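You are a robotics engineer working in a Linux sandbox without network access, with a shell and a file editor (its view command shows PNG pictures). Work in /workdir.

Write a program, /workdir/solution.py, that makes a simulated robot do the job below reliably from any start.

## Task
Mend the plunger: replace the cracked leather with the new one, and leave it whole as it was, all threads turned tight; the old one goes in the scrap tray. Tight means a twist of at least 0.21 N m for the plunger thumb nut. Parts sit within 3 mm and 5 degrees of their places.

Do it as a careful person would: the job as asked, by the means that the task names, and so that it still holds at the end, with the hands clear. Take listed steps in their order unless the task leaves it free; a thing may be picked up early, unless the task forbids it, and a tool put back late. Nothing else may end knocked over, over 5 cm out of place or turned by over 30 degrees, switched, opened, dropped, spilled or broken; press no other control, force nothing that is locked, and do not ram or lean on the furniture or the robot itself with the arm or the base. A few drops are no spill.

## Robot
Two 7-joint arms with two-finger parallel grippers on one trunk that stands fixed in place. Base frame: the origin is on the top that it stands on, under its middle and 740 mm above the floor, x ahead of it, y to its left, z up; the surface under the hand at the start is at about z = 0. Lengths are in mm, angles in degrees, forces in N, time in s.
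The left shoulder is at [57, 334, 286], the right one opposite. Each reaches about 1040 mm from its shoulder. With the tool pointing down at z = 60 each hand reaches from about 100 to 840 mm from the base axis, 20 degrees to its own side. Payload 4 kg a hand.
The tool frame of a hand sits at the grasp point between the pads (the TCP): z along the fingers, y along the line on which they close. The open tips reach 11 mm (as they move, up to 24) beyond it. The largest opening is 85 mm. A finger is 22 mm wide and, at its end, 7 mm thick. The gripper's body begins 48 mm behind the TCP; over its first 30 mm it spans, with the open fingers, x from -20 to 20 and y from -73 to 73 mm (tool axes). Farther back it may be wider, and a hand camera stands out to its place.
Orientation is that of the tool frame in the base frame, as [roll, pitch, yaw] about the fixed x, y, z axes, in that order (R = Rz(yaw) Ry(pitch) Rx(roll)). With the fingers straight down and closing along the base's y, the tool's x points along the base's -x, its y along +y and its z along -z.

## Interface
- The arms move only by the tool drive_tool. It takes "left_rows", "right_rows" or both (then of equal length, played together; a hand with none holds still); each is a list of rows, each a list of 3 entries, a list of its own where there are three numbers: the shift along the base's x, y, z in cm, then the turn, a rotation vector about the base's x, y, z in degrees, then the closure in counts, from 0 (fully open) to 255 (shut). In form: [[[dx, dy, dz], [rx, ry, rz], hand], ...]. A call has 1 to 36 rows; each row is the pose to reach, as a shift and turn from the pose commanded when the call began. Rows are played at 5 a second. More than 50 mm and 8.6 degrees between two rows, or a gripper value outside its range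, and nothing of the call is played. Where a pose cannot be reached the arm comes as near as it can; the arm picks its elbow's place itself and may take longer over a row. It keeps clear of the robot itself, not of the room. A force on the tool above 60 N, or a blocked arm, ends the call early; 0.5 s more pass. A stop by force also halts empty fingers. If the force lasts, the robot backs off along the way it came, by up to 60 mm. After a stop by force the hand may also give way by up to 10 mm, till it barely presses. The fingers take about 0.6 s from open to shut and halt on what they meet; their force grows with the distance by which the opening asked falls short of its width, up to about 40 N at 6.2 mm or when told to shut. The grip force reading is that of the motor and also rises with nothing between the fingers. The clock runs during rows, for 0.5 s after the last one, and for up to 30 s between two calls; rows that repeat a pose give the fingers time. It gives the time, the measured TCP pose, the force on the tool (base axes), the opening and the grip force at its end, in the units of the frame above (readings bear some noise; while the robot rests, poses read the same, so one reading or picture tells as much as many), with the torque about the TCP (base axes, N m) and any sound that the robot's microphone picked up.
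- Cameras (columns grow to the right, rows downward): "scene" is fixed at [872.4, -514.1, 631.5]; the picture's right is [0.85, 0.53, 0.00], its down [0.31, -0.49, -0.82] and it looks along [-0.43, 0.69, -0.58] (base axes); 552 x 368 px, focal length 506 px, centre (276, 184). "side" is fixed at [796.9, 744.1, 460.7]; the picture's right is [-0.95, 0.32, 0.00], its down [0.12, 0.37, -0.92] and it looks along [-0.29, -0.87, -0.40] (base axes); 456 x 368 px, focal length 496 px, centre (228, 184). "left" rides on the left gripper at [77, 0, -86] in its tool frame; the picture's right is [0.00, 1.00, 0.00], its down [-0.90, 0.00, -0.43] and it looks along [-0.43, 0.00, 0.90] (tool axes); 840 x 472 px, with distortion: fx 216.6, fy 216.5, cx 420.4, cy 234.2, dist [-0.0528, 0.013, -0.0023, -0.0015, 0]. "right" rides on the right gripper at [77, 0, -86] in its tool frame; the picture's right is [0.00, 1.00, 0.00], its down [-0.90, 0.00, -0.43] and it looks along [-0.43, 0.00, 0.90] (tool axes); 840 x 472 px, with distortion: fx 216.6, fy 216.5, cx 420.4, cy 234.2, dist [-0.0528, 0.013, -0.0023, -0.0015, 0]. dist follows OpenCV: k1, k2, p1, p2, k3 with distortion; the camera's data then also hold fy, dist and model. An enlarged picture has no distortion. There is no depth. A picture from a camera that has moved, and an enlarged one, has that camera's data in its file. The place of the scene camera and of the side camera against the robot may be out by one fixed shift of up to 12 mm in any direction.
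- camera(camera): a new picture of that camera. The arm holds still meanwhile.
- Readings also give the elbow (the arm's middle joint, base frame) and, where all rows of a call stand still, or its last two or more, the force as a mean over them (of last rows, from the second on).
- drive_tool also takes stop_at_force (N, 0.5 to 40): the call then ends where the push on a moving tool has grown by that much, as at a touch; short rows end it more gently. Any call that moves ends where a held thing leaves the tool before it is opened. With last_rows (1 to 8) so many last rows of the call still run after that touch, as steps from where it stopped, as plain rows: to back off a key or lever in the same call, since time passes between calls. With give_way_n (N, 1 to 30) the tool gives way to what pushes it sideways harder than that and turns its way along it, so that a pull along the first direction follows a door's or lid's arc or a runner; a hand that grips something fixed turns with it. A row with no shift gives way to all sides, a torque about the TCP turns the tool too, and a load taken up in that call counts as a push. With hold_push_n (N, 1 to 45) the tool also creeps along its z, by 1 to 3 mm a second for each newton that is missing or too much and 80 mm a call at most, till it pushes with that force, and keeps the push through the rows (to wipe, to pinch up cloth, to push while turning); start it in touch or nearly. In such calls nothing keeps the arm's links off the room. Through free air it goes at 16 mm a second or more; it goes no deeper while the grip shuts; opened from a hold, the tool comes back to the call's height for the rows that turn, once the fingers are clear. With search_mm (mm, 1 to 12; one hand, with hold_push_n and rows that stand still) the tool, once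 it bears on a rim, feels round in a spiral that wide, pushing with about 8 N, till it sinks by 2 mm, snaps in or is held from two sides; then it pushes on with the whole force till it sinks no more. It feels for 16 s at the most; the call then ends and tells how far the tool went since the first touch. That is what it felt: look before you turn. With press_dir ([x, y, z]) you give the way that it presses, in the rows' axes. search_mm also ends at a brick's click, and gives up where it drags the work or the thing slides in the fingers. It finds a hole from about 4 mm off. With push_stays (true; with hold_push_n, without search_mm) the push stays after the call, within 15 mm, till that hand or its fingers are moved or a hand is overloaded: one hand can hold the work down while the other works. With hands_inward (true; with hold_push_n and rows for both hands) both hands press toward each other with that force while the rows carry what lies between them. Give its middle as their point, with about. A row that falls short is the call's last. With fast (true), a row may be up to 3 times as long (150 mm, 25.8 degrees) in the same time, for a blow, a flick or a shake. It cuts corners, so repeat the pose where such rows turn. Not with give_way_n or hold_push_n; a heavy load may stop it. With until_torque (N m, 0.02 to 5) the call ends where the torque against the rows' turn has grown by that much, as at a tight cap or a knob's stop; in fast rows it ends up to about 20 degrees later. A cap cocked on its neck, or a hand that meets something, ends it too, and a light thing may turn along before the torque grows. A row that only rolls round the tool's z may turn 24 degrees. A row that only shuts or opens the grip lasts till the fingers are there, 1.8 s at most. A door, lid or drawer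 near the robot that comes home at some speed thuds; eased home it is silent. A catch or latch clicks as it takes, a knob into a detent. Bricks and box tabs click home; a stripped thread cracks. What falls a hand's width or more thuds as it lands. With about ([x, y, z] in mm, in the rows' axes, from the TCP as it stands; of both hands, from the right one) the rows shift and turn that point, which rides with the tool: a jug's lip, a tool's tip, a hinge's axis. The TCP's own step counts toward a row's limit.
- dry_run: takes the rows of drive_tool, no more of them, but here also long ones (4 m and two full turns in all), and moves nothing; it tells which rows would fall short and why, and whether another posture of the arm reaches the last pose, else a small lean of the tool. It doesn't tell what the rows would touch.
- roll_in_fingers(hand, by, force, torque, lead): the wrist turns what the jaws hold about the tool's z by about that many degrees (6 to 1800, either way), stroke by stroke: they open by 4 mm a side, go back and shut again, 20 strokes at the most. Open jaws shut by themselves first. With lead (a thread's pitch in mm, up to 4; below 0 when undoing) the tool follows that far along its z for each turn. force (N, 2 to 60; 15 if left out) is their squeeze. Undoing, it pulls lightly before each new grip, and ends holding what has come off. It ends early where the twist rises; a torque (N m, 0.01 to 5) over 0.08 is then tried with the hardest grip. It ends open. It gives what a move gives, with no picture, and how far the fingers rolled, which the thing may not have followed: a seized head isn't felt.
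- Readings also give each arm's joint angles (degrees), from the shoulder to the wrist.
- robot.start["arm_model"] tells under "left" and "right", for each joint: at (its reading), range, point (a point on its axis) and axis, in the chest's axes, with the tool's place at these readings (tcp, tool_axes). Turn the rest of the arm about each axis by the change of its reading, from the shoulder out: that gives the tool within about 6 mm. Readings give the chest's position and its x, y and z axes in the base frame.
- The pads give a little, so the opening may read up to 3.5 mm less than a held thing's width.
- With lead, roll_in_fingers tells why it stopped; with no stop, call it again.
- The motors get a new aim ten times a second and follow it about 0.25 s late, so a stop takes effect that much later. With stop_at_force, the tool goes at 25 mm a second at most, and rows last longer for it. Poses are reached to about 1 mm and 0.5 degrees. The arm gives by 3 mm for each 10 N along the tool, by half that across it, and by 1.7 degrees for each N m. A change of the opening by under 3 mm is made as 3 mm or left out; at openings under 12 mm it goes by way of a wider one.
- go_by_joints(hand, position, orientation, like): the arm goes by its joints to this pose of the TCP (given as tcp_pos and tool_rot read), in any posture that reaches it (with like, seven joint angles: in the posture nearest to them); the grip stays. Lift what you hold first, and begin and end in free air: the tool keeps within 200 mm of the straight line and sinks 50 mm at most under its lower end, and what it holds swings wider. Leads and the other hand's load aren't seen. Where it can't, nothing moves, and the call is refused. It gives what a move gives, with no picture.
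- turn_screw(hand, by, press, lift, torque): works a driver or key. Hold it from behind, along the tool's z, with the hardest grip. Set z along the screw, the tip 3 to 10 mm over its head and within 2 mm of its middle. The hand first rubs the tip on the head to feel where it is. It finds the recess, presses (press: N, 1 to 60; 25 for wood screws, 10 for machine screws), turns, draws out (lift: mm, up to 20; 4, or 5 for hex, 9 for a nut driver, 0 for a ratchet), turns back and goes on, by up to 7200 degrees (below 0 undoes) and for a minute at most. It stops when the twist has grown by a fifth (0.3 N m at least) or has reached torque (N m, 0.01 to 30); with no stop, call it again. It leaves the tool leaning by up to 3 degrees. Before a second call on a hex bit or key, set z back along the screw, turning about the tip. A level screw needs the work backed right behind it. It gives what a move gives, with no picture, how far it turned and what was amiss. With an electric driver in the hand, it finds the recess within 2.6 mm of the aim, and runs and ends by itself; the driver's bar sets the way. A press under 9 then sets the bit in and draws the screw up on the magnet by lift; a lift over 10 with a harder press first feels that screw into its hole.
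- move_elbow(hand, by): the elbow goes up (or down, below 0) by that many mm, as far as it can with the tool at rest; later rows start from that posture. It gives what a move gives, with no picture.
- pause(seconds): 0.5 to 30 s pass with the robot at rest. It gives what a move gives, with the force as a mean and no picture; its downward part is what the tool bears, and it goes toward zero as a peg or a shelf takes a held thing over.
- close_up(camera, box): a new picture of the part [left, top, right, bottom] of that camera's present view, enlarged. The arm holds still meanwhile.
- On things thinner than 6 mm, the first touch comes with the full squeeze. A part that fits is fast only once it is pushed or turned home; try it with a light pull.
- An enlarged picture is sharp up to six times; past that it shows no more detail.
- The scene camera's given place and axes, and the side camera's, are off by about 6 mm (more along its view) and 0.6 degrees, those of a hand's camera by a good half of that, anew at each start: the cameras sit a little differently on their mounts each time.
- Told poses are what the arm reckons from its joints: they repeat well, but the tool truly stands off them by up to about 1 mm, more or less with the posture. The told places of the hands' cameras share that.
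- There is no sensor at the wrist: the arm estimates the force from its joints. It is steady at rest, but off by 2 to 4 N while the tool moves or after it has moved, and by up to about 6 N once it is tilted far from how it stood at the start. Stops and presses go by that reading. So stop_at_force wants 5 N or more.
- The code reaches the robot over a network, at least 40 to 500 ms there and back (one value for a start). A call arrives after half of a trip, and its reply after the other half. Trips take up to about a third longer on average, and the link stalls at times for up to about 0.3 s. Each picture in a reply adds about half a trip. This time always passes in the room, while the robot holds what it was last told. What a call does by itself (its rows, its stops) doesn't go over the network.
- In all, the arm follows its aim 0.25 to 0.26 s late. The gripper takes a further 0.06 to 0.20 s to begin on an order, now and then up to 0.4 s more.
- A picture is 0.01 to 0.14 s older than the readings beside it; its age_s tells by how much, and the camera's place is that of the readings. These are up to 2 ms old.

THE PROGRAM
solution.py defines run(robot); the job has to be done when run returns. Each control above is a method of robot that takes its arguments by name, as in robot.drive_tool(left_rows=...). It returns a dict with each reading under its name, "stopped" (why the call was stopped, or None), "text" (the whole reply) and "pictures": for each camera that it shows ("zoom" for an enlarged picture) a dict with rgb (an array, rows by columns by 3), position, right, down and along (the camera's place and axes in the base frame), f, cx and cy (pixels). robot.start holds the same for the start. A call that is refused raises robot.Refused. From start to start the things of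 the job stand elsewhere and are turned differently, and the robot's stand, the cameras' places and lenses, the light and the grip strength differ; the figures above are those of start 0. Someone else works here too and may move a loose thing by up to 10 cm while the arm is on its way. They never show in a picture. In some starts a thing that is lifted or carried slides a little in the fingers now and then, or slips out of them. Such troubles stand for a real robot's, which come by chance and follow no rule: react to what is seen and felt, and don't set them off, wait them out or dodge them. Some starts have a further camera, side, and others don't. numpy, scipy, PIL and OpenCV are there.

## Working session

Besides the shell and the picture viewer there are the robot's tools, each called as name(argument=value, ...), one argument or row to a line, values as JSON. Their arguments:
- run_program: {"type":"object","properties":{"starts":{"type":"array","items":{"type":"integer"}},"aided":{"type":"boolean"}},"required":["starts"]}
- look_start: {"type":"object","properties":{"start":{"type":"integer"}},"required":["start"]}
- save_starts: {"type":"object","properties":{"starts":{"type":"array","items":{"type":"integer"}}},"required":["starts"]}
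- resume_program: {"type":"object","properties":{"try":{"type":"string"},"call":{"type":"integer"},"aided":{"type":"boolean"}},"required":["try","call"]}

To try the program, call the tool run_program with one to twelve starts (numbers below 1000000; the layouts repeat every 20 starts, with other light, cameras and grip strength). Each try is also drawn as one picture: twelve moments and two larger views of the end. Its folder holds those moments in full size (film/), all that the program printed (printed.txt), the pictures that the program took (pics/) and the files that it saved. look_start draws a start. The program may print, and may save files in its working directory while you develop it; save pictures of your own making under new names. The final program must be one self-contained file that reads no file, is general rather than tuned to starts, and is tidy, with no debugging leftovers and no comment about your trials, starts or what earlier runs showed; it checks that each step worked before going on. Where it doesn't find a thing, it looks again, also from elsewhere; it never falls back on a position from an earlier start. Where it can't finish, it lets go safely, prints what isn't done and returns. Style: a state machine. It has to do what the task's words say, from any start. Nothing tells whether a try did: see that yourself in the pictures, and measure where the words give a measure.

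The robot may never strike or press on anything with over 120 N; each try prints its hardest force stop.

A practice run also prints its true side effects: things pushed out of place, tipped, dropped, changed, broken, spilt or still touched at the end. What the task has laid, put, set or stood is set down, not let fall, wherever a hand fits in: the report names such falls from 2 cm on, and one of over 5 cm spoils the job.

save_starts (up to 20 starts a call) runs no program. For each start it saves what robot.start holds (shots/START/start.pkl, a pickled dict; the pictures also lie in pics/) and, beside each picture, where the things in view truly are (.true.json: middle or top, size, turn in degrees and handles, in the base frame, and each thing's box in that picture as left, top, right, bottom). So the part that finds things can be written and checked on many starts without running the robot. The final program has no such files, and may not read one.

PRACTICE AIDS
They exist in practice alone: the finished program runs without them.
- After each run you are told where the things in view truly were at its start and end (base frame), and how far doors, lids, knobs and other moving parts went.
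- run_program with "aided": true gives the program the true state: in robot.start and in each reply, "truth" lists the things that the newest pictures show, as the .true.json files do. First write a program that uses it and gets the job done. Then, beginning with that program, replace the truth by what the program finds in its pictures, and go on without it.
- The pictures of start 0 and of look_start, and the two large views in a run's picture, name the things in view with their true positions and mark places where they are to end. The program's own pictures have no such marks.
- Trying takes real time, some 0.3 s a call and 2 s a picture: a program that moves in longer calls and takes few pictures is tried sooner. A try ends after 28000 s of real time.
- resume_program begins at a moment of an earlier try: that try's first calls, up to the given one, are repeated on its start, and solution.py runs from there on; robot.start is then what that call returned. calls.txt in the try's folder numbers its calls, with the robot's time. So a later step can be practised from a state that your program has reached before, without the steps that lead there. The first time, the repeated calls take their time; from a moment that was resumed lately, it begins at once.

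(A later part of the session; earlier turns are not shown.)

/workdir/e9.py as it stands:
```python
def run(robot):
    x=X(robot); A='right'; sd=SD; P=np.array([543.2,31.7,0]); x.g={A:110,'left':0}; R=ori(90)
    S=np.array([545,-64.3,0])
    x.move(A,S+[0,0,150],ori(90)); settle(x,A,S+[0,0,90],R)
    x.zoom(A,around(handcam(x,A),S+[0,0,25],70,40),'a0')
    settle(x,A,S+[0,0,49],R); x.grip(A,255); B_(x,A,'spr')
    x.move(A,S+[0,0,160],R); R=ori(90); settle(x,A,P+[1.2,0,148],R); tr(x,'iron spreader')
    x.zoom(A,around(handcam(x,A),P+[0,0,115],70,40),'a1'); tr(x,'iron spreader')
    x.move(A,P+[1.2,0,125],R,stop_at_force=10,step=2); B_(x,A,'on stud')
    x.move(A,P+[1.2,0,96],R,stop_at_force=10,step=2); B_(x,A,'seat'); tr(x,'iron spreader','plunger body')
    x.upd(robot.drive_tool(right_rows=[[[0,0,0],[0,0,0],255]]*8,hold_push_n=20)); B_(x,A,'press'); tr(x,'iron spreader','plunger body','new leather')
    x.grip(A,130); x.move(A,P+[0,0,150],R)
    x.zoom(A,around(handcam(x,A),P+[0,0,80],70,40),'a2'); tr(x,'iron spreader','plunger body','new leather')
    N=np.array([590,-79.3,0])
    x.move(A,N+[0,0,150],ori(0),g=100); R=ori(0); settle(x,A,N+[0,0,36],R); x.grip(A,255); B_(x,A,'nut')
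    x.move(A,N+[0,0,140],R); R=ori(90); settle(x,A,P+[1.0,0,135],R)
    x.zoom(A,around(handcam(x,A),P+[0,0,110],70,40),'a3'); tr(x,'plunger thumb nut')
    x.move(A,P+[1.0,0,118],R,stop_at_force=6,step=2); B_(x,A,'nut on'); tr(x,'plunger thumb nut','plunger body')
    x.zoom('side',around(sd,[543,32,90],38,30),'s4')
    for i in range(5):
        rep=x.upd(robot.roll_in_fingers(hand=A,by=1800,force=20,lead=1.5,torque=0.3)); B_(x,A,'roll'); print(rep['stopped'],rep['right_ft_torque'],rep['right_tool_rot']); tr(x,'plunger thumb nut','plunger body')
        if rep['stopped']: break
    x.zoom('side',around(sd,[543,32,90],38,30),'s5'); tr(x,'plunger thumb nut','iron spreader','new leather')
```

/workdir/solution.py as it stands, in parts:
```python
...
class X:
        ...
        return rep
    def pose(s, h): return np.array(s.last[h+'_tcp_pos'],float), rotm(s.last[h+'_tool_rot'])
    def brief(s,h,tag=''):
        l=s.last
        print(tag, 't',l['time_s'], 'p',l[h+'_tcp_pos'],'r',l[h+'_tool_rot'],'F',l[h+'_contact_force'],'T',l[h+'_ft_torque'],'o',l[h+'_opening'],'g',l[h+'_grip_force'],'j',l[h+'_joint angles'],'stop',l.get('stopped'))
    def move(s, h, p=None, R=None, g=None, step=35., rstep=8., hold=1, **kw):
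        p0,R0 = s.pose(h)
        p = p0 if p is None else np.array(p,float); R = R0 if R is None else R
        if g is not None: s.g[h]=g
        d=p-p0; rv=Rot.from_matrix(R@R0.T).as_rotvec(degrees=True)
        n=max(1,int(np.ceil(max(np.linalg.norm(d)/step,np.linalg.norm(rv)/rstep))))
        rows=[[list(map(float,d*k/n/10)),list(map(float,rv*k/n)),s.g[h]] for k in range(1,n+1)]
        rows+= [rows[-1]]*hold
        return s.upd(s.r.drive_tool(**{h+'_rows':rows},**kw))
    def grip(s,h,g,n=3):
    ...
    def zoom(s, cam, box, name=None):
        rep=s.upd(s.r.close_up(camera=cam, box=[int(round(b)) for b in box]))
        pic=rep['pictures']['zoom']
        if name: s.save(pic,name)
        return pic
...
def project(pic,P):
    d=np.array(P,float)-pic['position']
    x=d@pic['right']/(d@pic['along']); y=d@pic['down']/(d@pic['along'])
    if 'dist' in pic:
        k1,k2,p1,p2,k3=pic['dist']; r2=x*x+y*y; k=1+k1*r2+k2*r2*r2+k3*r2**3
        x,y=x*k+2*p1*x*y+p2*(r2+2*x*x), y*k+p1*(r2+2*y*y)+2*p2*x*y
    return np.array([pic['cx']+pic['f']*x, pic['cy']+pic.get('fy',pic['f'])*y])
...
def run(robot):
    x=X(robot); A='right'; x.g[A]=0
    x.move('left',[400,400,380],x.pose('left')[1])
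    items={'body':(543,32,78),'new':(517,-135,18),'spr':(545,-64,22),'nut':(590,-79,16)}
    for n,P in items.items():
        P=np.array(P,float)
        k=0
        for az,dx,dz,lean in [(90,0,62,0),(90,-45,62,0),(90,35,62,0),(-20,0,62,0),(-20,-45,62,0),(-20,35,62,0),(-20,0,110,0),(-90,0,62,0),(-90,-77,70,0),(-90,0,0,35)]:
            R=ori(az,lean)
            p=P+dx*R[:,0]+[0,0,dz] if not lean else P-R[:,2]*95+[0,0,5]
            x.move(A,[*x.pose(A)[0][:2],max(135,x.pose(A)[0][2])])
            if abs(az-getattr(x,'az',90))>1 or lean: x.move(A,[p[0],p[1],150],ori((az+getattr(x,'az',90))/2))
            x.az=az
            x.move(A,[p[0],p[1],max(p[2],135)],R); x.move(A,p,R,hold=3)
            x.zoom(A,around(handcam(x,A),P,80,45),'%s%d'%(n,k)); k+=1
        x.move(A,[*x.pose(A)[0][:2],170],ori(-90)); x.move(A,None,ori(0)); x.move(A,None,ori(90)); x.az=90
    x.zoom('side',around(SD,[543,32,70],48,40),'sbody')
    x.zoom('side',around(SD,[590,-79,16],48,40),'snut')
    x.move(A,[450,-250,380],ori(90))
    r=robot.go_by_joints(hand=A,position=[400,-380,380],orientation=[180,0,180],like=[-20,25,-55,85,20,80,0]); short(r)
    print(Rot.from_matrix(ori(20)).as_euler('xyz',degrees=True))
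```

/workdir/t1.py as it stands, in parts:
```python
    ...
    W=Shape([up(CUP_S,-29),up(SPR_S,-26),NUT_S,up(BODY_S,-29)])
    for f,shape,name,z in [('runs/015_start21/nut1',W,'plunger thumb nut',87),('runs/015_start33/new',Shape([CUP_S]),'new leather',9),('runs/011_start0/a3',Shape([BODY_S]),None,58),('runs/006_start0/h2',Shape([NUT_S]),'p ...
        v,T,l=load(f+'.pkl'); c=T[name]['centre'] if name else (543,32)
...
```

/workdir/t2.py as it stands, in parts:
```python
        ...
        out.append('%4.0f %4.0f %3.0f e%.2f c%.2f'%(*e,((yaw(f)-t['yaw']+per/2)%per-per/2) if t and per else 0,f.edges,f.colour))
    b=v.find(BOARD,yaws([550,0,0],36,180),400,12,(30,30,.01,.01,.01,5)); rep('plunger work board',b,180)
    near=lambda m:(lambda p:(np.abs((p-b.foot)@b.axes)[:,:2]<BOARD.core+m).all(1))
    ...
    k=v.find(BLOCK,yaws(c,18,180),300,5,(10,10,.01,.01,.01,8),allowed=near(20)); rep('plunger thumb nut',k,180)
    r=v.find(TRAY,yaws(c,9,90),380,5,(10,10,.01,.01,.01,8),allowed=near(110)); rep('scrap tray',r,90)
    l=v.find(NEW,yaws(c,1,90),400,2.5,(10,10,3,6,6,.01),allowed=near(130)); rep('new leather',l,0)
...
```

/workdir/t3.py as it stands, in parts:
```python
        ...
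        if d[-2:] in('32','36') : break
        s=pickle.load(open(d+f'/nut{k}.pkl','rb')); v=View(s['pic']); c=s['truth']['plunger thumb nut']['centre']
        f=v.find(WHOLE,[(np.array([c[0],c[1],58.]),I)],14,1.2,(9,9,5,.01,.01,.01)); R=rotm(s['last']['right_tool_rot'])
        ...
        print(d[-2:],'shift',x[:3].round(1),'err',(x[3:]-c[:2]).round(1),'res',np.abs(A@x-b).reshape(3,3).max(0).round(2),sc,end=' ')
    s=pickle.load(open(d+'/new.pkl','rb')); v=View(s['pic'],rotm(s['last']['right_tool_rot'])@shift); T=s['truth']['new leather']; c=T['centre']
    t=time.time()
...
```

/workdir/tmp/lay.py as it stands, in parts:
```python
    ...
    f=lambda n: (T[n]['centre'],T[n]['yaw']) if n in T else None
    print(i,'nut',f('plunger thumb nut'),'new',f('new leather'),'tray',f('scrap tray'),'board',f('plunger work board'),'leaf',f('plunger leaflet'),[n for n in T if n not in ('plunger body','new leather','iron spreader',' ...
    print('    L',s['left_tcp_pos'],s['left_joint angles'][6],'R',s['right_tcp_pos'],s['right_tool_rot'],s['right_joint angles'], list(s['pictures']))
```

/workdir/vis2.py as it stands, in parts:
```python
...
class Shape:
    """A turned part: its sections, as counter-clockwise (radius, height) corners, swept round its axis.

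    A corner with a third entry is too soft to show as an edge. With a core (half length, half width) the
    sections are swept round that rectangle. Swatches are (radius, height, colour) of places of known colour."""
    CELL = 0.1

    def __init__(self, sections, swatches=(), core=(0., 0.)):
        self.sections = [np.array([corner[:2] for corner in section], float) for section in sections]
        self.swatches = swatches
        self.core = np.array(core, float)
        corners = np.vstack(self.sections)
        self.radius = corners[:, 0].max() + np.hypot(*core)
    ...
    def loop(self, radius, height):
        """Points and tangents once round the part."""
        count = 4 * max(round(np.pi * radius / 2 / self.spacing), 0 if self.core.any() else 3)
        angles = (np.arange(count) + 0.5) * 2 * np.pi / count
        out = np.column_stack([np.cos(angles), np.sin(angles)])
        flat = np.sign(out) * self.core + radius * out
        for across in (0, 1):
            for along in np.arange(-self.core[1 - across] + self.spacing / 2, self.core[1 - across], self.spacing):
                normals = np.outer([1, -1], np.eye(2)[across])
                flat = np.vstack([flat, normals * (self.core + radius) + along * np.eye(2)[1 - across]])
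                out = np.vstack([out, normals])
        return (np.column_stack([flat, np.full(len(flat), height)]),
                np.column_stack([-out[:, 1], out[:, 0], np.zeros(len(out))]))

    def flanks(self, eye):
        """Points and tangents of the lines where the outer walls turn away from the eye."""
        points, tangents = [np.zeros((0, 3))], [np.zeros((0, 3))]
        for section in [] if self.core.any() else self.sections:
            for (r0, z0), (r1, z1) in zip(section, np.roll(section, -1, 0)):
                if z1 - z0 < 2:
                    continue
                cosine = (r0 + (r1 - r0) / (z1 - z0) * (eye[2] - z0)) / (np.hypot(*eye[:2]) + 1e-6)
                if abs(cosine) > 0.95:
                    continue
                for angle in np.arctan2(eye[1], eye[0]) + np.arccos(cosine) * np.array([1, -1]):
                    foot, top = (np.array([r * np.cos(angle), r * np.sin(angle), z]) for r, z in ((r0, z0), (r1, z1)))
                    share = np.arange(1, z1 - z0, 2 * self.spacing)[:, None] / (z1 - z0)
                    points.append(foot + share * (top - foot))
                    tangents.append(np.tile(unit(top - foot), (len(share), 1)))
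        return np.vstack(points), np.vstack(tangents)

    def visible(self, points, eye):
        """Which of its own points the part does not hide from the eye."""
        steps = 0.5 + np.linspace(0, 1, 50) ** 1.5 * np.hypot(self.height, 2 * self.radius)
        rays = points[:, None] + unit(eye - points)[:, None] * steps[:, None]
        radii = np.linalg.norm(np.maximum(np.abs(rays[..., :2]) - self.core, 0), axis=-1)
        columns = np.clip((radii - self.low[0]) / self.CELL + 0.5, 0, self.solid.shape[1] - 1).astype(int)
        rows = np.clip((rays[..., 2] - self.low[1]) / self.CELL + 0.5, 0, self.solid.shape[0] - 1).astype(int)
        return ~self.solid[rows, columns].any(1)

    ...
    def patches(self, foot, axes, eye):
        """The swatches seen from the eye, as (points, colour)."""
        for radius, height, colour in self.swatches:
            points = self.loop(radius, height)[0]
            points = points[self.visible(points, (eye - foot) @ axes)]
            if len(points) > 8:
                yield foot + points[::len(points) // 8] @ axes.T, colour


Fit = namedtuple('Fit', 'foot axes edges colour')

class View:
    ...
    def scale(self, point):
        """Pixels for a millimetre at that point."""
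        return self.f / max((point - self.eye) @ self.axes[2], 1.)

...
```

```bash
cd /workdir && cat > sol.py <<'E'
"""Mends the plunger: takes off its thumb nut and spreader, swaps the cracked leather for the new one, puts
spreader and nut back and turns the nut tight. The cracked leather goes into the scrap tray.

Things are found by fitting their outlines to the pictures. Lengths are in mm and angles in degrees; places are in
the base frame unless they are said to be in the tool's.
"""
from collections import namedtuple

import cv2
import numpy as np
from scipy.spatial.transform import Rotation

# ---------------------------------------------------------------------------------------------------- geometry

UP = np.array([0., 0., 1.])
LEVEL = np.eye(3)
DOWN = np.diag([1., -1., -1.])

# Where a thing is: the middle of its foot and its axes; for a fit also how well edges and colours agree (0 to 1).
Place = namedtuple('Place', 'foot axes edges colour', defaults=(LEVEL, 0., 0.))


def turn(vector):
    """The rotation matrix of a rotation vector."""
    return Rotation.from_rotvec(np.asarray(vector, float), degrees=True).as_matrix()


def turn_vector(matrix):
    return Rotation.from_matrix(matrix).as_rotvec(degrees=True)


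def unit(vectors):
    return vectors / (np.linalg.norm(vectors, axis=-1, keepdims=True) + 1e-9)


def distance(one, other):
    return float(np.linalg.norm(one - other))


def angle_between(one, other):
    return float(np.degrees(np.arccos(np.clip(one @ other, -1, 1))))


def turn_onto(one, other):
    """The smallest rotation that takes one direction to the other."""
    return turn(unit(np.cross(one, other) + [0, 1e-6, 0]) * angle_between(one, other))


def direction(heading):
    return np.array([np.cos(np.radians(heading)), np.sin(np.radians(heading)), 0.])


def heading_of(vector):
    return float(np.degrees(np.arctan2(vector[1], vector[0])))


def at_height(point, height):
    return np.array([point[0], point[1], height], float)


def tool_axes(heading, lean=0.):
    """The tool pointing down, its camera towards the heading, its body leaning that way by lean."""
    return turn(heading * UP) @ DOWN @ turn([0, -lean, 0])


def heading_and_tilt(axes):
    """Splits the tool's axes into a heading and a rotation vector, in its own axes, away from pointing down."""
    upright = turn_onto(axes[:, 2], -UP) @ axes
    return heading_of(upright[:, 0]), turn_vector(upright.T @ axes)


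# ------------------------------------------------------------------------------------------------------ seeing

class Shape:
    """A turned part: its sections, as counter-clockwise (radius, height) corners, swept round its axis.

    A corner with a third entry is too soft to show as an edge. With a core (half length, half width) the
    sections are swept round that rectangle. Swatches are (radius, height, colour) of places of known colour."""
    CELL = 0.1

    def __init__(self, sections, swatches=(), core=(0., 0.)):
        self.sections = [np.array([corner[:2] for corner in section], float) for section in sections]
        self.swatches = swatches
        self.core = np.array(core, float)
        corners = np.vstack(self.sections)
        self.rim, self.height = corners.max(0)
        self.radius = self.rim + np.hypot(*core)
        self.low = corners.min(0) - 1
        solid = np.zeros(((corners.max(0) + 1 - self.low) / self.CELL).astype(int)[::-1], np.uint8)
        for section in self.sections:
            cv2.fillPoly(solid, [np.round((section - self.low) / self.CELL).astype(np.int32)], 1)
        self.solid = cv2.erode(solid, np.ones((5, 5), np.uint8))
        self.spacing = max(0.8, self.radius / 30)
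        loops = [self.loop(*corner) for section in sections for corner in section if len(corner) == 2]
        self.points, self.tangents = (np.vstack(part) for part in zip(*loops))

    def loop(self, radius, height):
        """Points and tangents once round the part."""
        count = 4 * max(round(np.pi * radius / 2 / self.spacing), 0 if self.core.any() else 3)
        angles = np.linspace(0, 2 * np.pi, 2 * count + 1)[1::2]
        out = np.column_stack([np.cos(angles), np.sin(angles)])
        flat = np.sign(out) * self.core + radius * out
        for across in (0, 1):
            normals = np.outer([1, -1], np.eye(2)[across])
            for along in np.arange(-self.core[1 - across] + self.spacing / 2, self.core[1 - across], self.spacing):
                flat = np.vstack([flat, normals * (self.core + radius) + along * np.eye(2)[1 - across]])
                out = np.vstack([out, normals])
        return (np.column_stack([flat, np.full(len(flat), height)]),
                np.column_stack([-out[:, 1], out[:, 0], np.zeros(len(out))]))

    def flanks(self, eye):
        """Points and tangents of the lines where the outer walls turn away from the eye."""
        points, tangents = [np.zeros((0, 3))], [np.zeros((0, 3))]
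        for section in [] if self.core.any() else self.sections:
            for (r0, z0), (r1, z1) in zip(section, np.roll(section, -1, 0)):
                if z1 - z0 < 2:
                    continue
                cosine = (r0 + (r1 - r0) / (z1 - z0) * (eye[2] - z0)) / (np.hypot(*eye[:2]) + 1e-6)
                if abs(cosine) > 0.95:
                    continue
                for heading in heading_of(eye) + np.degrees(np.arccos(cosine)) * np.array([1, -1]):
                    foot, top = r0 * direction(heading) + z0 * UP, r1 * direction(heading) + z1 * UP
                    shares = np.arange(1, z1 - z0, 2 * self.spacing)[:, None] / (z1 - z0)
                    points.append(foot + shares * (top - foot))
                    tangents.append(np.tile(unit(top - foot), (len(shares), 1)))
        return np.vstack(points), np.vstack(tangents)

    def radii(self, points):
        return np.linalg.norm(np.maximum(np.abs(points[..., :2]) - self.core, 0), axis=-1)

    def visible(self, points, eye):
        """Which of its own points the part does not hide from the eye."""
        steps = 0.5 + np.linspace(0, 1, 50) ** 1.5 * np.hypot(self.height, 2 * self.radius)
        rays = points[:, None] + unit(eye - points)[:, None] * steps[:, None]
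        columns = np.clip((self.radii(rays) - self.low[0]) / self.CELL + 0.5, 0, self.solid.shape[1] - 1)
        rows = np.clip((rays[..., 2] - self.low[1]) / self.CELL + 0.5, 0, self.solid.shape[0] - 1)
        return self.solid[rows.astype(int), columns.astype(int)].max(1) == 0

    def edges(self, place, eye):
        """The edges seen from the eye, as points and tangents."""
        eye = (eye - place.foot) @ place.axes
        points, tangents = (np.vstack(pair) for pair in zip((self.points, self.tangents), self.flanks(eye)))
        seen = self.visible(points, eye)
        return place.foot + points[seen] @ place.axes.T, tangents[seen] @ place.axes.T

    def patches(self, place, eye):
        """The swatches seen from the eye, as (points, colour)."""
        for radius, height, colour in self.swatches:
            points = self.loop(radius, height)[0]
            points = points[self.visible(points, (eye - place.foot) @ place.axes)]
            if len(points) > 8:
                yield place.foot + points[::len(points) // 8] @ place.axes.T, colour

    def middle(self, place):
        return place.foot + place.axes[:, 2] * self.height / 2

    def gap(self, place, points):
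        """How far the points lie beside or above the part."""
        beside = self.radii((points - place.foot) @ place.axes) - self.rim
        top = (place.foot + self.points @ place.axes.T)[:, 2].max()
        return np.maximum(beside, points[..., 2] - top)


class View:
    """An undistorted picture with its camera, which sits by shift off its told place.

    With a frame (origin, axes), places are given in that frame."""

    def __init__(self, picture, shift=(0., 0., 0.), frame=(np.zeros(3), LEVEL)):
        self.eye = (np.array(picture['position'], float) + shift - frame[0]) @ frame[1]
        self.axes = np.array([picture[name] for name in ('right', 'down', 'along')], float) @ frame[1]
        self.f = picture['f']
        self.centre = np.array([picture['cx'], picture['cy']]) - 0.5
        smooth = cv2.GaussianBlur(np.asarray(picture['rgb'], np.float32), (0, 0), 1.2)
        dx, dy = cv2.Sobel(smooth, -1, 1, 0, scale=0.45), cv2.Sobel(smooth, -1, 0, 1, scale=0.45)
        xx, yy, xy = (dx * dx).mean(2), (dy * dy).mean(2), (dx * dy).mean(2)
        faint = (4 + 0.05 * smooth.mean(2)) ** 2
        self.slope = np.dstack([xx - yy, 2 * xy, xx + yy, faint])
        red, green, blue = (smooth + 4).transpose(2, 0, 1)
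        self.tint = np.dstack([(red - green) / (red + green), (green - blue) / (green + blue), smooth.max(2)])

    def pixels(self, points):
        local = (points - self.eye) @ self.axes.T
        return self.centre + self.f * local[..., :2] / np.maximum(local[..., 2:], 1.)

    def scale(self, point):
        """Pixels for a millimetre at that point."""
        return self.f / max((point - self.eye) @ self.axes[2], 30.)

    def normals(self, points, tangents):
        """The normals of edges in the picture, and the same with their angles doubled."""
        dx, dy = unit(self.pixels(points + 0.1 * tangents) - self.pixels(points)).T
        return np.column_stack([dy, -dx]), np.column_stack([dy * dy - dx * dx, -2 * dx * dy])

    @staticmethod
    def sample(image, pixels):
        """The image's values at rows of pixels; zero outside the picture."""
        pixels = pixels.astype(np.float32)
        return np.concatenate([cv2.remap(image, pixels[row:row + 30000], None, cv2.INTER_LINEAR)
                               for row in range(0, len(pixels), 30000)])

    def likeness(self, colour, points):
        """How well each row of points keeps within a colour's bounds."""
        tint = self.sample(self.tint, self.pixels(points))
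        low, high = np.array(colour, np.float32).T
        beyond = np.maximum(np.maximum(low - tint, tint - high), 0) / np.array([0.03, 0.04, 15], np.float32)
        return (np.exp(-0.5 * (beyond ** 2).sum(-1)) * (tint[..., 2] > 0)).mean(1)

    def colour_match(self, shape, place, shifts):
        """The mean likeness of the shape's swatches, for each shift of its place."""
        shares = [self.likeness(colour, points + shifts[:, None]) for points, colour in shape.patches(place, self.eye)]
        return np.mean(shares, 0) if shares else np.full(len(shifts), 0.5)

    def nearest_edges(self, points, tangents, reach):
        """For each point: its normal, how many pixels along it the picture has a like edge, and how clear that is."""
        normals, doubled = self.normals(points, tangents)
        steps = np.arange(-np.ceil(reach) - 1, np.ceil(reach) + 2)
        slope = self.sample(self.slope, self.pixels(points)[:, None] + normals[:, None] * steps[:, None])
        aligned = (slope[..., :2] * doubled[:, None]).sum(-1)
        strength = np.sqrt(np.maximum(aligned + slope[..., 2], 0))
        before, here, after = strength[:, :-2], strength[:, 1:-1], strength[:, 2:]
        clear = np.maximum(aligned / (slope[..., 2] + slope[..., 3] + 1e-3), 0)[:, 1:-1]
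        clear = clear * ((here >= before) & (here > after))
        best = np.argmax(clear * np.exp(-0.5 * (steps[1:-1] / reach) ** 2), 1)
        pick = np.arange(len(points)), best
        between = 0.5 * (before[pick] - after[pick]) / np.minimum(before[pick] - 2 * here[pick] + after[pick], -1e-6)
        return normals, steps[1:-1][best] + np.clip(between, -0.5, 0.5), clear[pick]

    def refine(self, shape, place, doubt, reach):
        """Moves the shape by up to about reach till its edges lie on the picture's.

        doubt tells how far it may be off along and about the frame's axes."""
        scale = self.scale(place.foot)
        finest = max(0.4 * shape.spacing * scale, 1.5)
        stiffness = 1 / np.maximum(doubt, 0.01) ** 2
        moved = np.zeros(6)
        for span in np.geomspace(max(reach * scale, finest), finest, 7):
            points, tangents = shape.edges(place, self.eye)
            normals, offsets, clear = self.nearest_edges(points, tangents, span)
            local = (points - self.eye) @ self.axes.T
            depth = np.maximum(local[:, 2:], 1.)
            across = np.hstack([normals, -(normals * local[:, :2]).sum(1, keepdims=True) / depth])
            by_shift = self.f / depth * (across @ self.axes)
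            jacobian = np.hstack([by_shift, np.radians(np.cross(points - place.foot, by_shift))])
            step = np.zeros(6)
            for _ in range(3):
                trust = clear / (1 + ((offsets - jacobian @ step) / (0.5 * span)) ** 2)
                weighted = jacobian.T * trust * 250 / len(points) / span ** 2
                step = np.linalg.solve(weighted @ jacobian + np.diag(stiffness), weighted @ offsets - stiffness * moved)
            moved += step
            place = Place(place.foot + step[:3], turn(step[3:]) @ place.axes)
        found = np.minimum(1.6 * clear, 1) * np.exp(-0.5 * ((offsets - jacobian @ step) / finest) ** 2)
        return place._replace(edges=found.mean(), colour=self.colour_match(shape, place, np.zeros((1, 3)))[0])

    def candidates(self, shape, places, radius, step, count, allowed):
        """The likeliest among the places shifted level by up to the radius."""
        ticks = np.arange(-int(radius / step), int(radius / step) + 1) * step
        grid = np.stack(np.meshgrid(ticks, ticks, [0.]), -1).reshape(-1, 3)
        grid = grid[np.linalg.norm(grid, axis=1) <= radius]
        grain = self.slope[..., :2] / (self.slope[..., 2:3] + self.slope[..., 3:])
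        grain = cv2.GaussianBlur(grain, (0, 0), max(0.4 * step * self.scale(places[0].foot), 0.5))
        scored = []
        for place in places:
            shifts = grid if allowed is None else grid[allowed(shape.middle(place) + grid)]
            if not len(shifts):
                continue
            colour = self.colour_match(shape, place, shifts)
            likely = colour >= 0.5 * colour.max()
            shifts, colour = shifts[likely], colour[likely]
            points, tangents = shape.edges(place, self.eye)
            points, tangents = (part[::max(1, len(points) // 150)] for part in (points, tangents))
            along = self.sample(grain, self.pixels(points + shifts[:, None])) * self.normals(points, tangents)[1]
            score = along.sum(-1).mean(1) * (0.5 + colour)
            for _ in range(count):
                best = np.argmax(score)
                if score[best] > 0:
                    scored.append((score[best], Place(place.foot + shifts[best], place.axes)))
                score[np.linalg.norm(shifts - shifts[best], axis=1) < 2.5 * step] = 0
        return [place for _, place in sorted(scored, key=lambda entry: -entry[0])[:count]]

    def find(self, shape, places, radius, step, doubt, count=4, allowed=None):
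        """The best fit of the shape within the radius of any of the places."""
        fits = [self.refine(shape, place, doubt, 1.5 * step)
                for place in self.candidates(shape, places, radius, step, count, allowed)]
        return max(fits, key=merit, default=Place(places[0].foot))


def merit(fit):
    return fit.edges * (0.5 + 0.5 * fit.colour)


def sure(fit, edges=0.5):
    return fit.edges >= edges and fit.colour >= 0.45


# -------------------------------------------------------------------------------------------------- the things

# Colours, as bounds of redness, yellowness and brightness.
ORANGE = ((0.13, 0.45), (0.16, 0.6), (25, 255))
BRASS = ((0.0, 0.25), (0.14, 0.75), (20, 255))
IRON = ((-0.05, 0.06), (-0.05, 0.09), (20, 255))
BLACK = ((-0.08, 0.1), (-0.08, 0.14), (0, 85))
RED = ((0.2, 0.6), (-0.02, 0.15), (50, 255))
SLATE = ((-0.1, 0.02), (-0.12, 0.05), (40, 180))
WOOD = ((0.0, 0.1), (0.04, 0.17), (100, 255))
FELT = ((-0.2, -0.03), (0.0, 0.17), (50, 220))
GROUND = ((-0.2, 0.11), (-0.1, 0.2), (40, 255))

SOFT = 'soft'
NUT_SECTION = [(5.35, 0), (9, 0), (9, 3.9), (15.55, 3.9), (15.55, 13.9), (5.35, 13.9)]
SPREADER_SECTION = [(5.45, 0), (19.7, 0), (20.5, 5.9), (13.4, 7), (12, 8.5, SOFT), (12, 25.4, SOFT), (11.4, 26),
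                    (5.45, 26)]
CUP_SECTION = [(11.2, 0), (24.3, 0, SOFT), (25.5, 2), (25.95, 16.8), (23.6, 16.8), (22.25, 4.85), (21, 3.3, SOFT),
               (11.1, 3.3)]
STUD_SECTION = [(-1, -6.3, SOFT), (22.7, -6.3), (22.7, -0.2), (10.4, 0.3), (9.3, 3), (4.6, 3), (4.6, 28, SOFT),
                (5, 28.5, SOFT), (5, 39, SOFT), (4, 40), (-1, 40, SOFT)]

BOARD_TOP = 9.
TRAY_FLOOR = 4.
FLANGE = BOARD_TOP + 49         # the height of the plunger's flange, from which its seats are counted
STUD_TOP = 40.
THREAD_START = 38.5             # where the nut's foot first rests on the thread
PITCH = 1.5
TWIST_NEEDED = 0.21
TWIST_WANTED = 0.32
FLYING = FLANGE + 53            # the fingers and their load travel above this height

# A thing to be found. For a part that is handled: the opening at which it is held, the opening asked for that,
# how far above its foot the fingertips hold it, and its seat on the plunger.
Thing = namedtuple('Thing', 'name shape width shut tips seat', defaults=(None,) * 4)

BOARD = Thing('work board', Shape([[(-1, 0, SOFT), (0.1, 0, SOFT), (0.1, BOARD_TOP), (-1, BOARD_TOP, SOFT)]],
                                  [(-15, BOARD_TOP, WOOD), (25, 0, FELT)], (230, 120)))
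BLOCK = Thing('plunger', Shape([[(-1, 0, SOFT), (3, 0), (3, 23, SOFT), (2.6, 24.4), (1, 25, SOFT), (-1, 25, SOFT)]],
                               [(-5, 25, SLATE)], (57, 42)))
TRAY = Thing('scrap tray', Shape([[(-1, 0, SOFT), (11.5, 0), (11.5, 27.3), (9, 27.3, SOFT), (9, TRAY_FLOOR, SOFT),
                                   (-1, TRAY_FLOOR, SOFT)]], [(2, TRAY_FLOOR, RED), (10, 27.3, RED)], (38, 38)))
NUT = Thing('thumb nut', Shape([NUT_SECTION], [(10.5, 13.9, BRASS), (12.5, 3.9, BRASS)]), 31.2, 0, 3.5, 29)
SPREADER = Thing('spreader', Shape([SPREADER_SECTION], [(17, 6.5, IRON), (8.5, 26, IRON), (12, 0, IRON)]),
                 23.9, 0, 14.5, 3)
NEW = Thing('new leather', Shape([CUP_SECTION], [(17, 3.3, ORANGE), (25.8, 10, ORANGE), (17, 0, ORANGE)]),
            49, 43.4, 4, 0)
OLD = Thing('cracked leather', Shape([CUP_SECTION], [(17, 3.3, BLACK), (25.8, 10, BLACK), (17, 0, BLACK)]),
            49, 43.4, 4, 0)
AS_FOUND = (OLD, SPREADER, NUT)
MENDED = (NEW, SPREADER, NUT)


def plunger_shape(stack, nut_lift=0.):
    """The plunger's flange and stud with these parts on them."""
    sections, swatches = [STUD_SECTION], [] if stack else [(17, 0, BRASS)]
    for part in stack:
        seat = part.seat + nut_lift * (part is NUT)
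        section = {NUT: NUT_SECTION, SPREADER: SPREADER_SECTION}.get(part, CUP_SECTION)
        sections.append([(corner[0], corner[1] + seat, *corner[2:]) for corner in section])
        swatches += [(radius, height + seat, colour) for radius, height, colour in part.shape.swatches]
    return Shape(sections, swatches)


def lying_places(thing, middle, ground):
    """The ways in which the thing can lie on the ground with its middle over that point."""
    shape = thing.shape
    if shape.core.any():
        span = 90 if shape.core[0] == shape.core[1] else 180
        return [Place(at_height(middle, ground), turn(heading * UP))
                for heading in range(0, span, 5 if thing is BOARD else 10)]
    tilts = [(0, 0), (180, 0)] + [(17, heading) for heading in range(0, 360, 45)]
    tilts += [(110 if thing is SPREADER else 90, heading) for heading in range(0, 360, 20)]
    places = []
    for tilt, heading in tilts:
        axes = turn(tilt * direction(heading))
        lowest = (shape.points @ axes.T)[:, 2].min()
        places.append(Place(at_height(middle - axes[:, 2] * shape.height / 2, ground - lowest), axes))
    return places


# ------------------------------------------------------------------------------------------------------ moving

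class Setback(Exception):
    """A step did not work out."""


class Link:
    """The robot's controls, and its latest readings."""

    def __init__(self, robot):
        self.robot = robot
        self.readings = robot.start

    def call(self, control, **arguments):
        try:
            self.readings = {**self.readings, **getattr(self.robot, control)(**arguments)}
        except self.robot.Refused as refusal:
            raise Setback(f'{control} was refused: {refusal}') from refusal
        return self.readings

    def close_up(self, camera, picture, eye, axes, point, half):
        """An enlarged picture of what lies within half of the point; picture is an earlier one of that camera."""
        local = (point - eye) @ axes.T
        centre = np.array([picture['cx'], picture['cy']]) + picture['f'] * local[:2] / max(local[2], 30.)
        size = np.array(np.shape(picture['rgb'])[1::-1])
        rows = np.clip(picture['f'] * half * np.linalg.norm(local) / max(local[2], 30.) ** 2, 40, size[1] / 2)
        reach = size * rows / size[1]
        centre = np.clip(centre, reach, size - reach)
        box = [int(round(edge)) for edge in (*(centre - reach), *(centre + reach))]
        return self.call('close_up', camera=camera, box=box)['pictures']['zoom']


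def tip_reach(opening):
    """How far the fingertips stand beyond the TCP."""
    return float(np.interp(opening, [0, 24, 32, 52, 85], [24, 23.7, 23.2, 20.5, 11]))


def hand_points(opening):
    """Points, in the tool's frame, on the outside of the fingers, the gripper and its camera."""
    half = opening / 2
    corners = [(11, half + 7, 23), (11, half + 15, 8), (14, half + 25, -20), (20, 73, -48)]
    points = [(x * sx, y * sy, z) for x, y, z in corners for sx in (-1, 0, 1) for sy in (-1, 1)]
    points += [(x, y, -80) for x in (-54, 65, 97) for y in (-25, 0, 25)]
    return np.array(points, float)


class Arm:
    """One arm with its gripper and camera."""
    WRIST = 310.            # from the TCP back to the wrist
    REACH = 722.            # from the shoulder to the wrist, with the elbow still bent
    STAND_BY = 380.
    POSTURE = [-45., 20., -50., 85., 15., 80., 0.]

    def __init__(self, link, name):
        self.link, self.name = link, name
        self.side = 1 if name == 'left' else -1
        self.shoulder = np.array([57., 334. * self.side, 286.])
        self.closure = 0
        self.aim = position, axes = self.pose()
        self.picture = link.readings['pictures'].get(name) or link.call('camera', camera=name)['pictures'][name]
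        self.camera_place = (np.array(self.picture['position']) - position) @ axes
        self.camera_axes = np.array([self.picture[axis] for axis in ('right', 'down', 'along')]) @ axes
        self.camera_shift = np.zeros(3)

    def read(self, reading):
        return np.array(self.link.readings[f'{self.name}_{reading}'], float)

    def pose(self):
        return self.read('tcp_pos'), Rotation.from_euler('xyz', self.read('tool_rot'), degrees=True).as_matrix()

    def bearing(self, point):
        """The heading at which the wrist is near the middle of its range when the hand is over the point."""
        return heading_of(point - self.shoulder)

    def stretch(self, position, axes):
        """The distance from shoulder to wrist."""
        return distance(position - self.WRIST * axes[:, 2], self.shoulder)

    def swing(self, change, position):
        """The way round, for a change of heading, that leaves the last joint nearest to its middle."""
        joint = -self.side * self.read('joint angles')[6] - self.bearing(position) + self.bearing(self.aim[0])
        short = (change + 180) % 360 - 180
        if abs(short) < 10 or abs(joint + short) < 160:
            return short
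        return min((short, short - 360, short + 360), key=lambda swing: abs(joint + swing))

    def drive(self, poses, **options):
        """Plays poses as rows; tells whether a touch that was asked for ended them."""
        start, start_axes = self.aim
        rows = [[((position - start) / 10).tolist(), turn_vector(axes @ start_axes.T).tolist(), self.closure]
                for position, axes in poses]
        stopped = self.link.call('drive_tool', **{f'{self.name}_rows': rows}, **options)['stopped']
        position, axes = self.pose()
        if stopped:
            self.aim = position, (start_axes if np.allclose(poses[-1][1], start_axes, atol=0.01) else axes)
            if 'stop_at_force' in options and 'asked' in stopped:
                return True
            raise Setback(stopped)
        aim, aim_axes = poses[-1]
        miss = turn_vector(axes @ aim_axes.T)
        if distance(position, aim) > 6 or np.linalg.norm(miss) > 4:
            self.aim = position, axes
            raise Setback(f'the {self.name} hand fell short of its aim')
        self.aim = aim + 0.35 * (position - aim), turn(0.35 * miss) @ aim_axes
        return False

    def move(self, position=None, axes=None, pace=35., **options):
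        """Moves in a straight line, by pace a row; tells whether a touch that was asked for ended the move."""
        start, start_axes = self.aim
        position = start if position is None else position
        heading, tilt = heading_and_tilt(start_axes)
        end_heading, end_tilt = heading_and_tilt(start_axes if axes is None else axes)
        swing = self.swing(end_heading - heading, position)
        turning = abs(swing) + distance(end_tilt, tilt)
        count = int(max(distance(position, start) / pace, turning / 7.5)) + 1
        poses = [(start + share * (position - start),
                  tool_axes(heading + share * swing) @ turn(tilt + share * (end_tilt - tilt)))
                 for share in np.arange(1, count + 1) / count]
        poses += poses[-1:]
        size = 36 if turning < 150 else 20
        return any(self.drive(poses[first:first + size], **options) for first in range(0, len(poses), size))

    def settle(self, position, axes):
        """Moves to the pose as exactly as the arm can."""
        for _ in range(4):
            self.move(position, axes, pace=15)
            if distance(self.pose()[0][:2], position[:2]) < 0.35:
                break

    def set_opening(self, opening):
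        """Sets the opening that the next rows ask for."""
        self.closure = int(np.clip(round((85.3 - opening) / 0.335), 0, 255))

    def grip(self, opening, **options):
        """Opens or shuts the fingers; gives the opening at which they halt."""
        self.set_opening(opening)
        self.drive([self.aim] * 3, **options)
        return float(self.read('opening'))

    def holds(self, part):
        return abs(self.read('opening') - part.width) < 4 and self.read('grip_force') > 6

    def roll(self, by, **options):
        """Turns the nut along its thread, stroke by stroke; gives the reason for an early end."""
        stopped = self.link.call('roll_in_fingers', hand=self.name, by=by, lead=float(np.copysign(PITCH, by)),
                                 **options)['stopped']
        self.aim = self.pose()
        self.set_opening(NUT.shut if self.holds(NUT) else self.read('opening'))
        return stopped or ''

    def stand_by(self):
        """Goes out of the way, high up on its own side, and takes a posture that leaves all joints room."""
        position = np.array([400., 380. * self.side, self.STAND_BY])
        axes = tool_axes(self.bearing(position))
        here, here_axes = self.aim
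        if distance(here, position) < 10:
            return
        inward = unit(at_height(self.shoulder - here, 0))
        risen = at_height(here, max(here[2], self.STAND_BY))
        while self.stretch(risen, here_axes) > self.REACH - 20:
            risen += 10 * inward
        self.move(risen, pace=45)
        try:
            angles = Rotation.from_matrix(axes).as_euler('xyz', degrees=True)
            self.link.call('go_by_joints', hand=self.name, position=position.tolist(), orientation=angles.tolist(),
                           like=self.POSTURE)
            self.aim = self.pose()
        except Setback:
            self.move(position, axes)

    def view(self, point, half, in_tool=False):
        """A close-up of what lies within half of the point; with in_tool, places are in the tool's frame."""
        position, axes = self.pose()
        local = point if in_tool else (point - position) @ axes
        picture = self.link.close_up(self.name, self.picture, self.camera_place + self.camera_shift,
                                     self.camera_axes, local, half)
        position, axes = self.pose()
        return View(picture, axes @ self.camera_shift, (position, axes) if in_tool else (np.zeros(3), LEVEL))


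def planned_hold(part, lean=0.):
    """The part's place in the tool's frame when it is taken upright with the tool leaning."""
    axes = tool_axes(0, lean).T
    tips = np.array([lean / 4, 0, tip_reach(part.width)])
    return Place(tips - axes[:, 2] * (part.tips + abs(lean) / 8), axes)


def tool_pose(hold, place, heading):
    """The tool's position and axes that have a part, held like this, at that place."""
    axes = turn_onto(UP, place.axes[:, 2]) @ tool_axes(heading) @ turn_onto(hold.axes[:, 2], -UP)
    return place.foot - axes @ hold.foot, axes


# ----------------------------------------------------------------------------------------------------- the job

class Job:
    """The state machine. Each state does one step, checks it, and gives the next state."""
    SETBACKS = 14
    ASIDE = 50.             # how far a loaded hand stands back to see past its load
    HOVER = 50.

    def __init__(self, robot):
        self.link = Link(robot)
        self.arms = [Arm(self.link, 'right'), Arm(self.link, 'left')]
        self.main, self.helper = self.arms
        self.fixed_cameras = {name: picture for name, picture in robot.start['pictures'].items()
                              if name in ('scene', 'side')}
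        self.places = {}            # of all that lies on the table
        self.stud = None            # the middle of the plunger's flange
        self.stack = AS_FOUND       # the parts on the stud, from below
        self.held = self.hold = None
        self.scrapped = self.tight = False

    def run(self):
        state, setbacks = self.survey, 0
        while state is not None:
            try:
                state = state()
            except Setback as setback:
                setbacks += 1
                print(f'Setback in "{state.__name__}": {setback}')
                state = self.recover if setbacks <= self.SETBACKS else self.give_up

    def next_step(self):
        """The state that follows from where the parts are."""
        mending = self.stack == MENDED[:len(self.stack)]
        if self.held is OLD:
            return self.scrap
        if self.held is not None:
            return self.fit if mending and self.held is MENDED[len(self.stack)] else self.park
        if not mending:
            return {NUT: self.unscrew, SPREADER: self.pull_spreader}.get(self.stack[-1], self.lift_leather)
        if not self.scrapped or self.stack != MENDED:
            return self.fetch
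        return self.inspect if self.tight else self.tighten

    # ---- states

    def survey(self):
        """Finds board, plunger, tray and new leather roughly, and gives the work to the arm that reaches them best."""
        for arm in self.arms:
            arm.stand_by()
        for thing in (BOARD, BLOCK, TRAY, NEW):
            self.places[thing] = self.search(thing)

        def strain(arm):
            return max(distance(self.places[BLOCK].foot, arm.shoulder) + 60,
                       distance(self.places[NEW].foot, arm.shoulder))

        self.main, self.helper = sorted(self.arms, key=strain)
        return self.gauge

    def gauge(self):
        """Looks at the plunger from three sides, which gives its true place and that of the hand's camera."""
        arm, shape = self.main, plunger_shape(self.stack)
        arm.camera_shift = np.zeros(3)
        guess = at_height(self.places[BLOCK].foot, FLANGE)
        equations, values = [], []
        for swing, radius in ((0, 40), (110, 25), (-110, 25), (0, 25)):
            self.travel(at_height(guess, FLYING + 28), tool_axes(arm.bearing(guess) + swing), 85)
            fit = arm.view(guess + 22 * UP, radius + 28).find(
                shape, [Place(guess + rise * UP) for rise in (-7, 0, 7)], radius, 1.5, (9, 9, 6, 0, 0, 0))
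            if not sure(fit):
                raise Setback('the plunger is not where it was seen')
            equations.append(np.hstack([arm.pose()[1], -LEVEL[:, :2]]))
            values.append(FLANGE * UP - fit.foot)
            guess = fit.foot
        equations, values = np.vstack(equations[1:]), np.concatenate(values[1:])
        solved = np.linalg.lstsq(equations, values, rcond=None)[0]
        if np.abs(equations @ solved - values).max() > 1:
            raise Setback('the views of the plunger disagree')
        arm.camera_shift, self.stud = solved[:3], at_height(solved[3:], FLANGE)
        error = at_height(self.stud - self.places[BLOCK].foot, 0)
        self.places = {thing: place._replace(foot=place.foot + error) for thing, place in self.places.items()}
        return self.next_step()

    def unscrew(self):
        """Undoes the nut and lifts it off."""
        arm = self.main
        self.take_hold_of_nut()
        for _ in range(12):
            self.tight = False
            arm.roll(-1800, force=30)
            if arm.holds(NUT):
                foot = self.nut_in_fingers().foot
                rise = self.stud[2] + STUD_TOP + 3 - foot[2]
                if not arm.move(arm.aim[0] + max(rise, 3) * UP, pace=1.5, stop_at_force=7):
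                    self.taken(NUT, planned_hold(NUT))
                    return self.next_step()
                arm.grip(NUT.width + 14)
            self.centre_on_nut()
        raise Setback('the nut does not come off')

    def pull_spreader(self):
        """Draws the spreader off the stud while the other hand keeps the leather down."""
        arm, helper = self.main, self.helper
        heading, hold = 80 * arm.side, planned_hold(SPREADER, 20)
        self.check_stack()
        position, axes = tool_pose(hold, Place(self.stud + SPREADER.seat * UP), heading)
        self.travel(position + 45 * UP, axes, 38)
        self.close_on(SPREADER, position, axes)
        helper_axes = tool_axes(heading + 180, 50)
        at_leather = self.stud + 8 * UP - 14 * helper_axes[:, 2]
        before = at_leather - 70 * helper_axes[:, 2]
        helper.set_opening(75)
        helper.move(at_height(before + 120 * direction(heading + 180), 300), tool_axes(heading + 180))
        helper.move(before + 60 * UP + 30 * direction(heading + 180), helper_axes)
        helper.settle(before, helper_axes)
        if helper.move(at_leather, pace=6, stop_at_force=10):
            raise Setback('the helping hand met something')
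        for opening in (62, 55, OLD.shut):
            helper.grip(opening, give_way_n=4)
        helper.aim = helper.pose()
        if not helper.holds(OLD):
            raise Setback('the helping hand missed the leather')
        if arm.move(position + (STUD_TOP + 5) * UP, axes, pace=3, stop_at_force=35):
            raise Setback('the spreader sticks')
        self.withdraw_helper()
        self.taken(SPREADER, hold)
        return self.next_step()

    def lift_leather(self):
        """Lifts the leather off the stud, with a lean if the tray is too far for an upright hand."""
        part = self.stack[-1]
        self.check_stack()
        seat = Place(self.stud)
        hold, heading = self.choose_grasp(part, seat, Place(self.places[TRAY].foot + TRAY_FLOOR * UP))
        position, axes = tool_pose(hold, seat, heading)
        self.travel(position + self.HOVER * UP, axes, part.width + 24)
        self.close_on(part, position, axes)
        if self.main.move(position + (STUD_TOP + 8) * UP, axes, pace=4, stop_at_force=12):
            raise Setback('the leather sticks')
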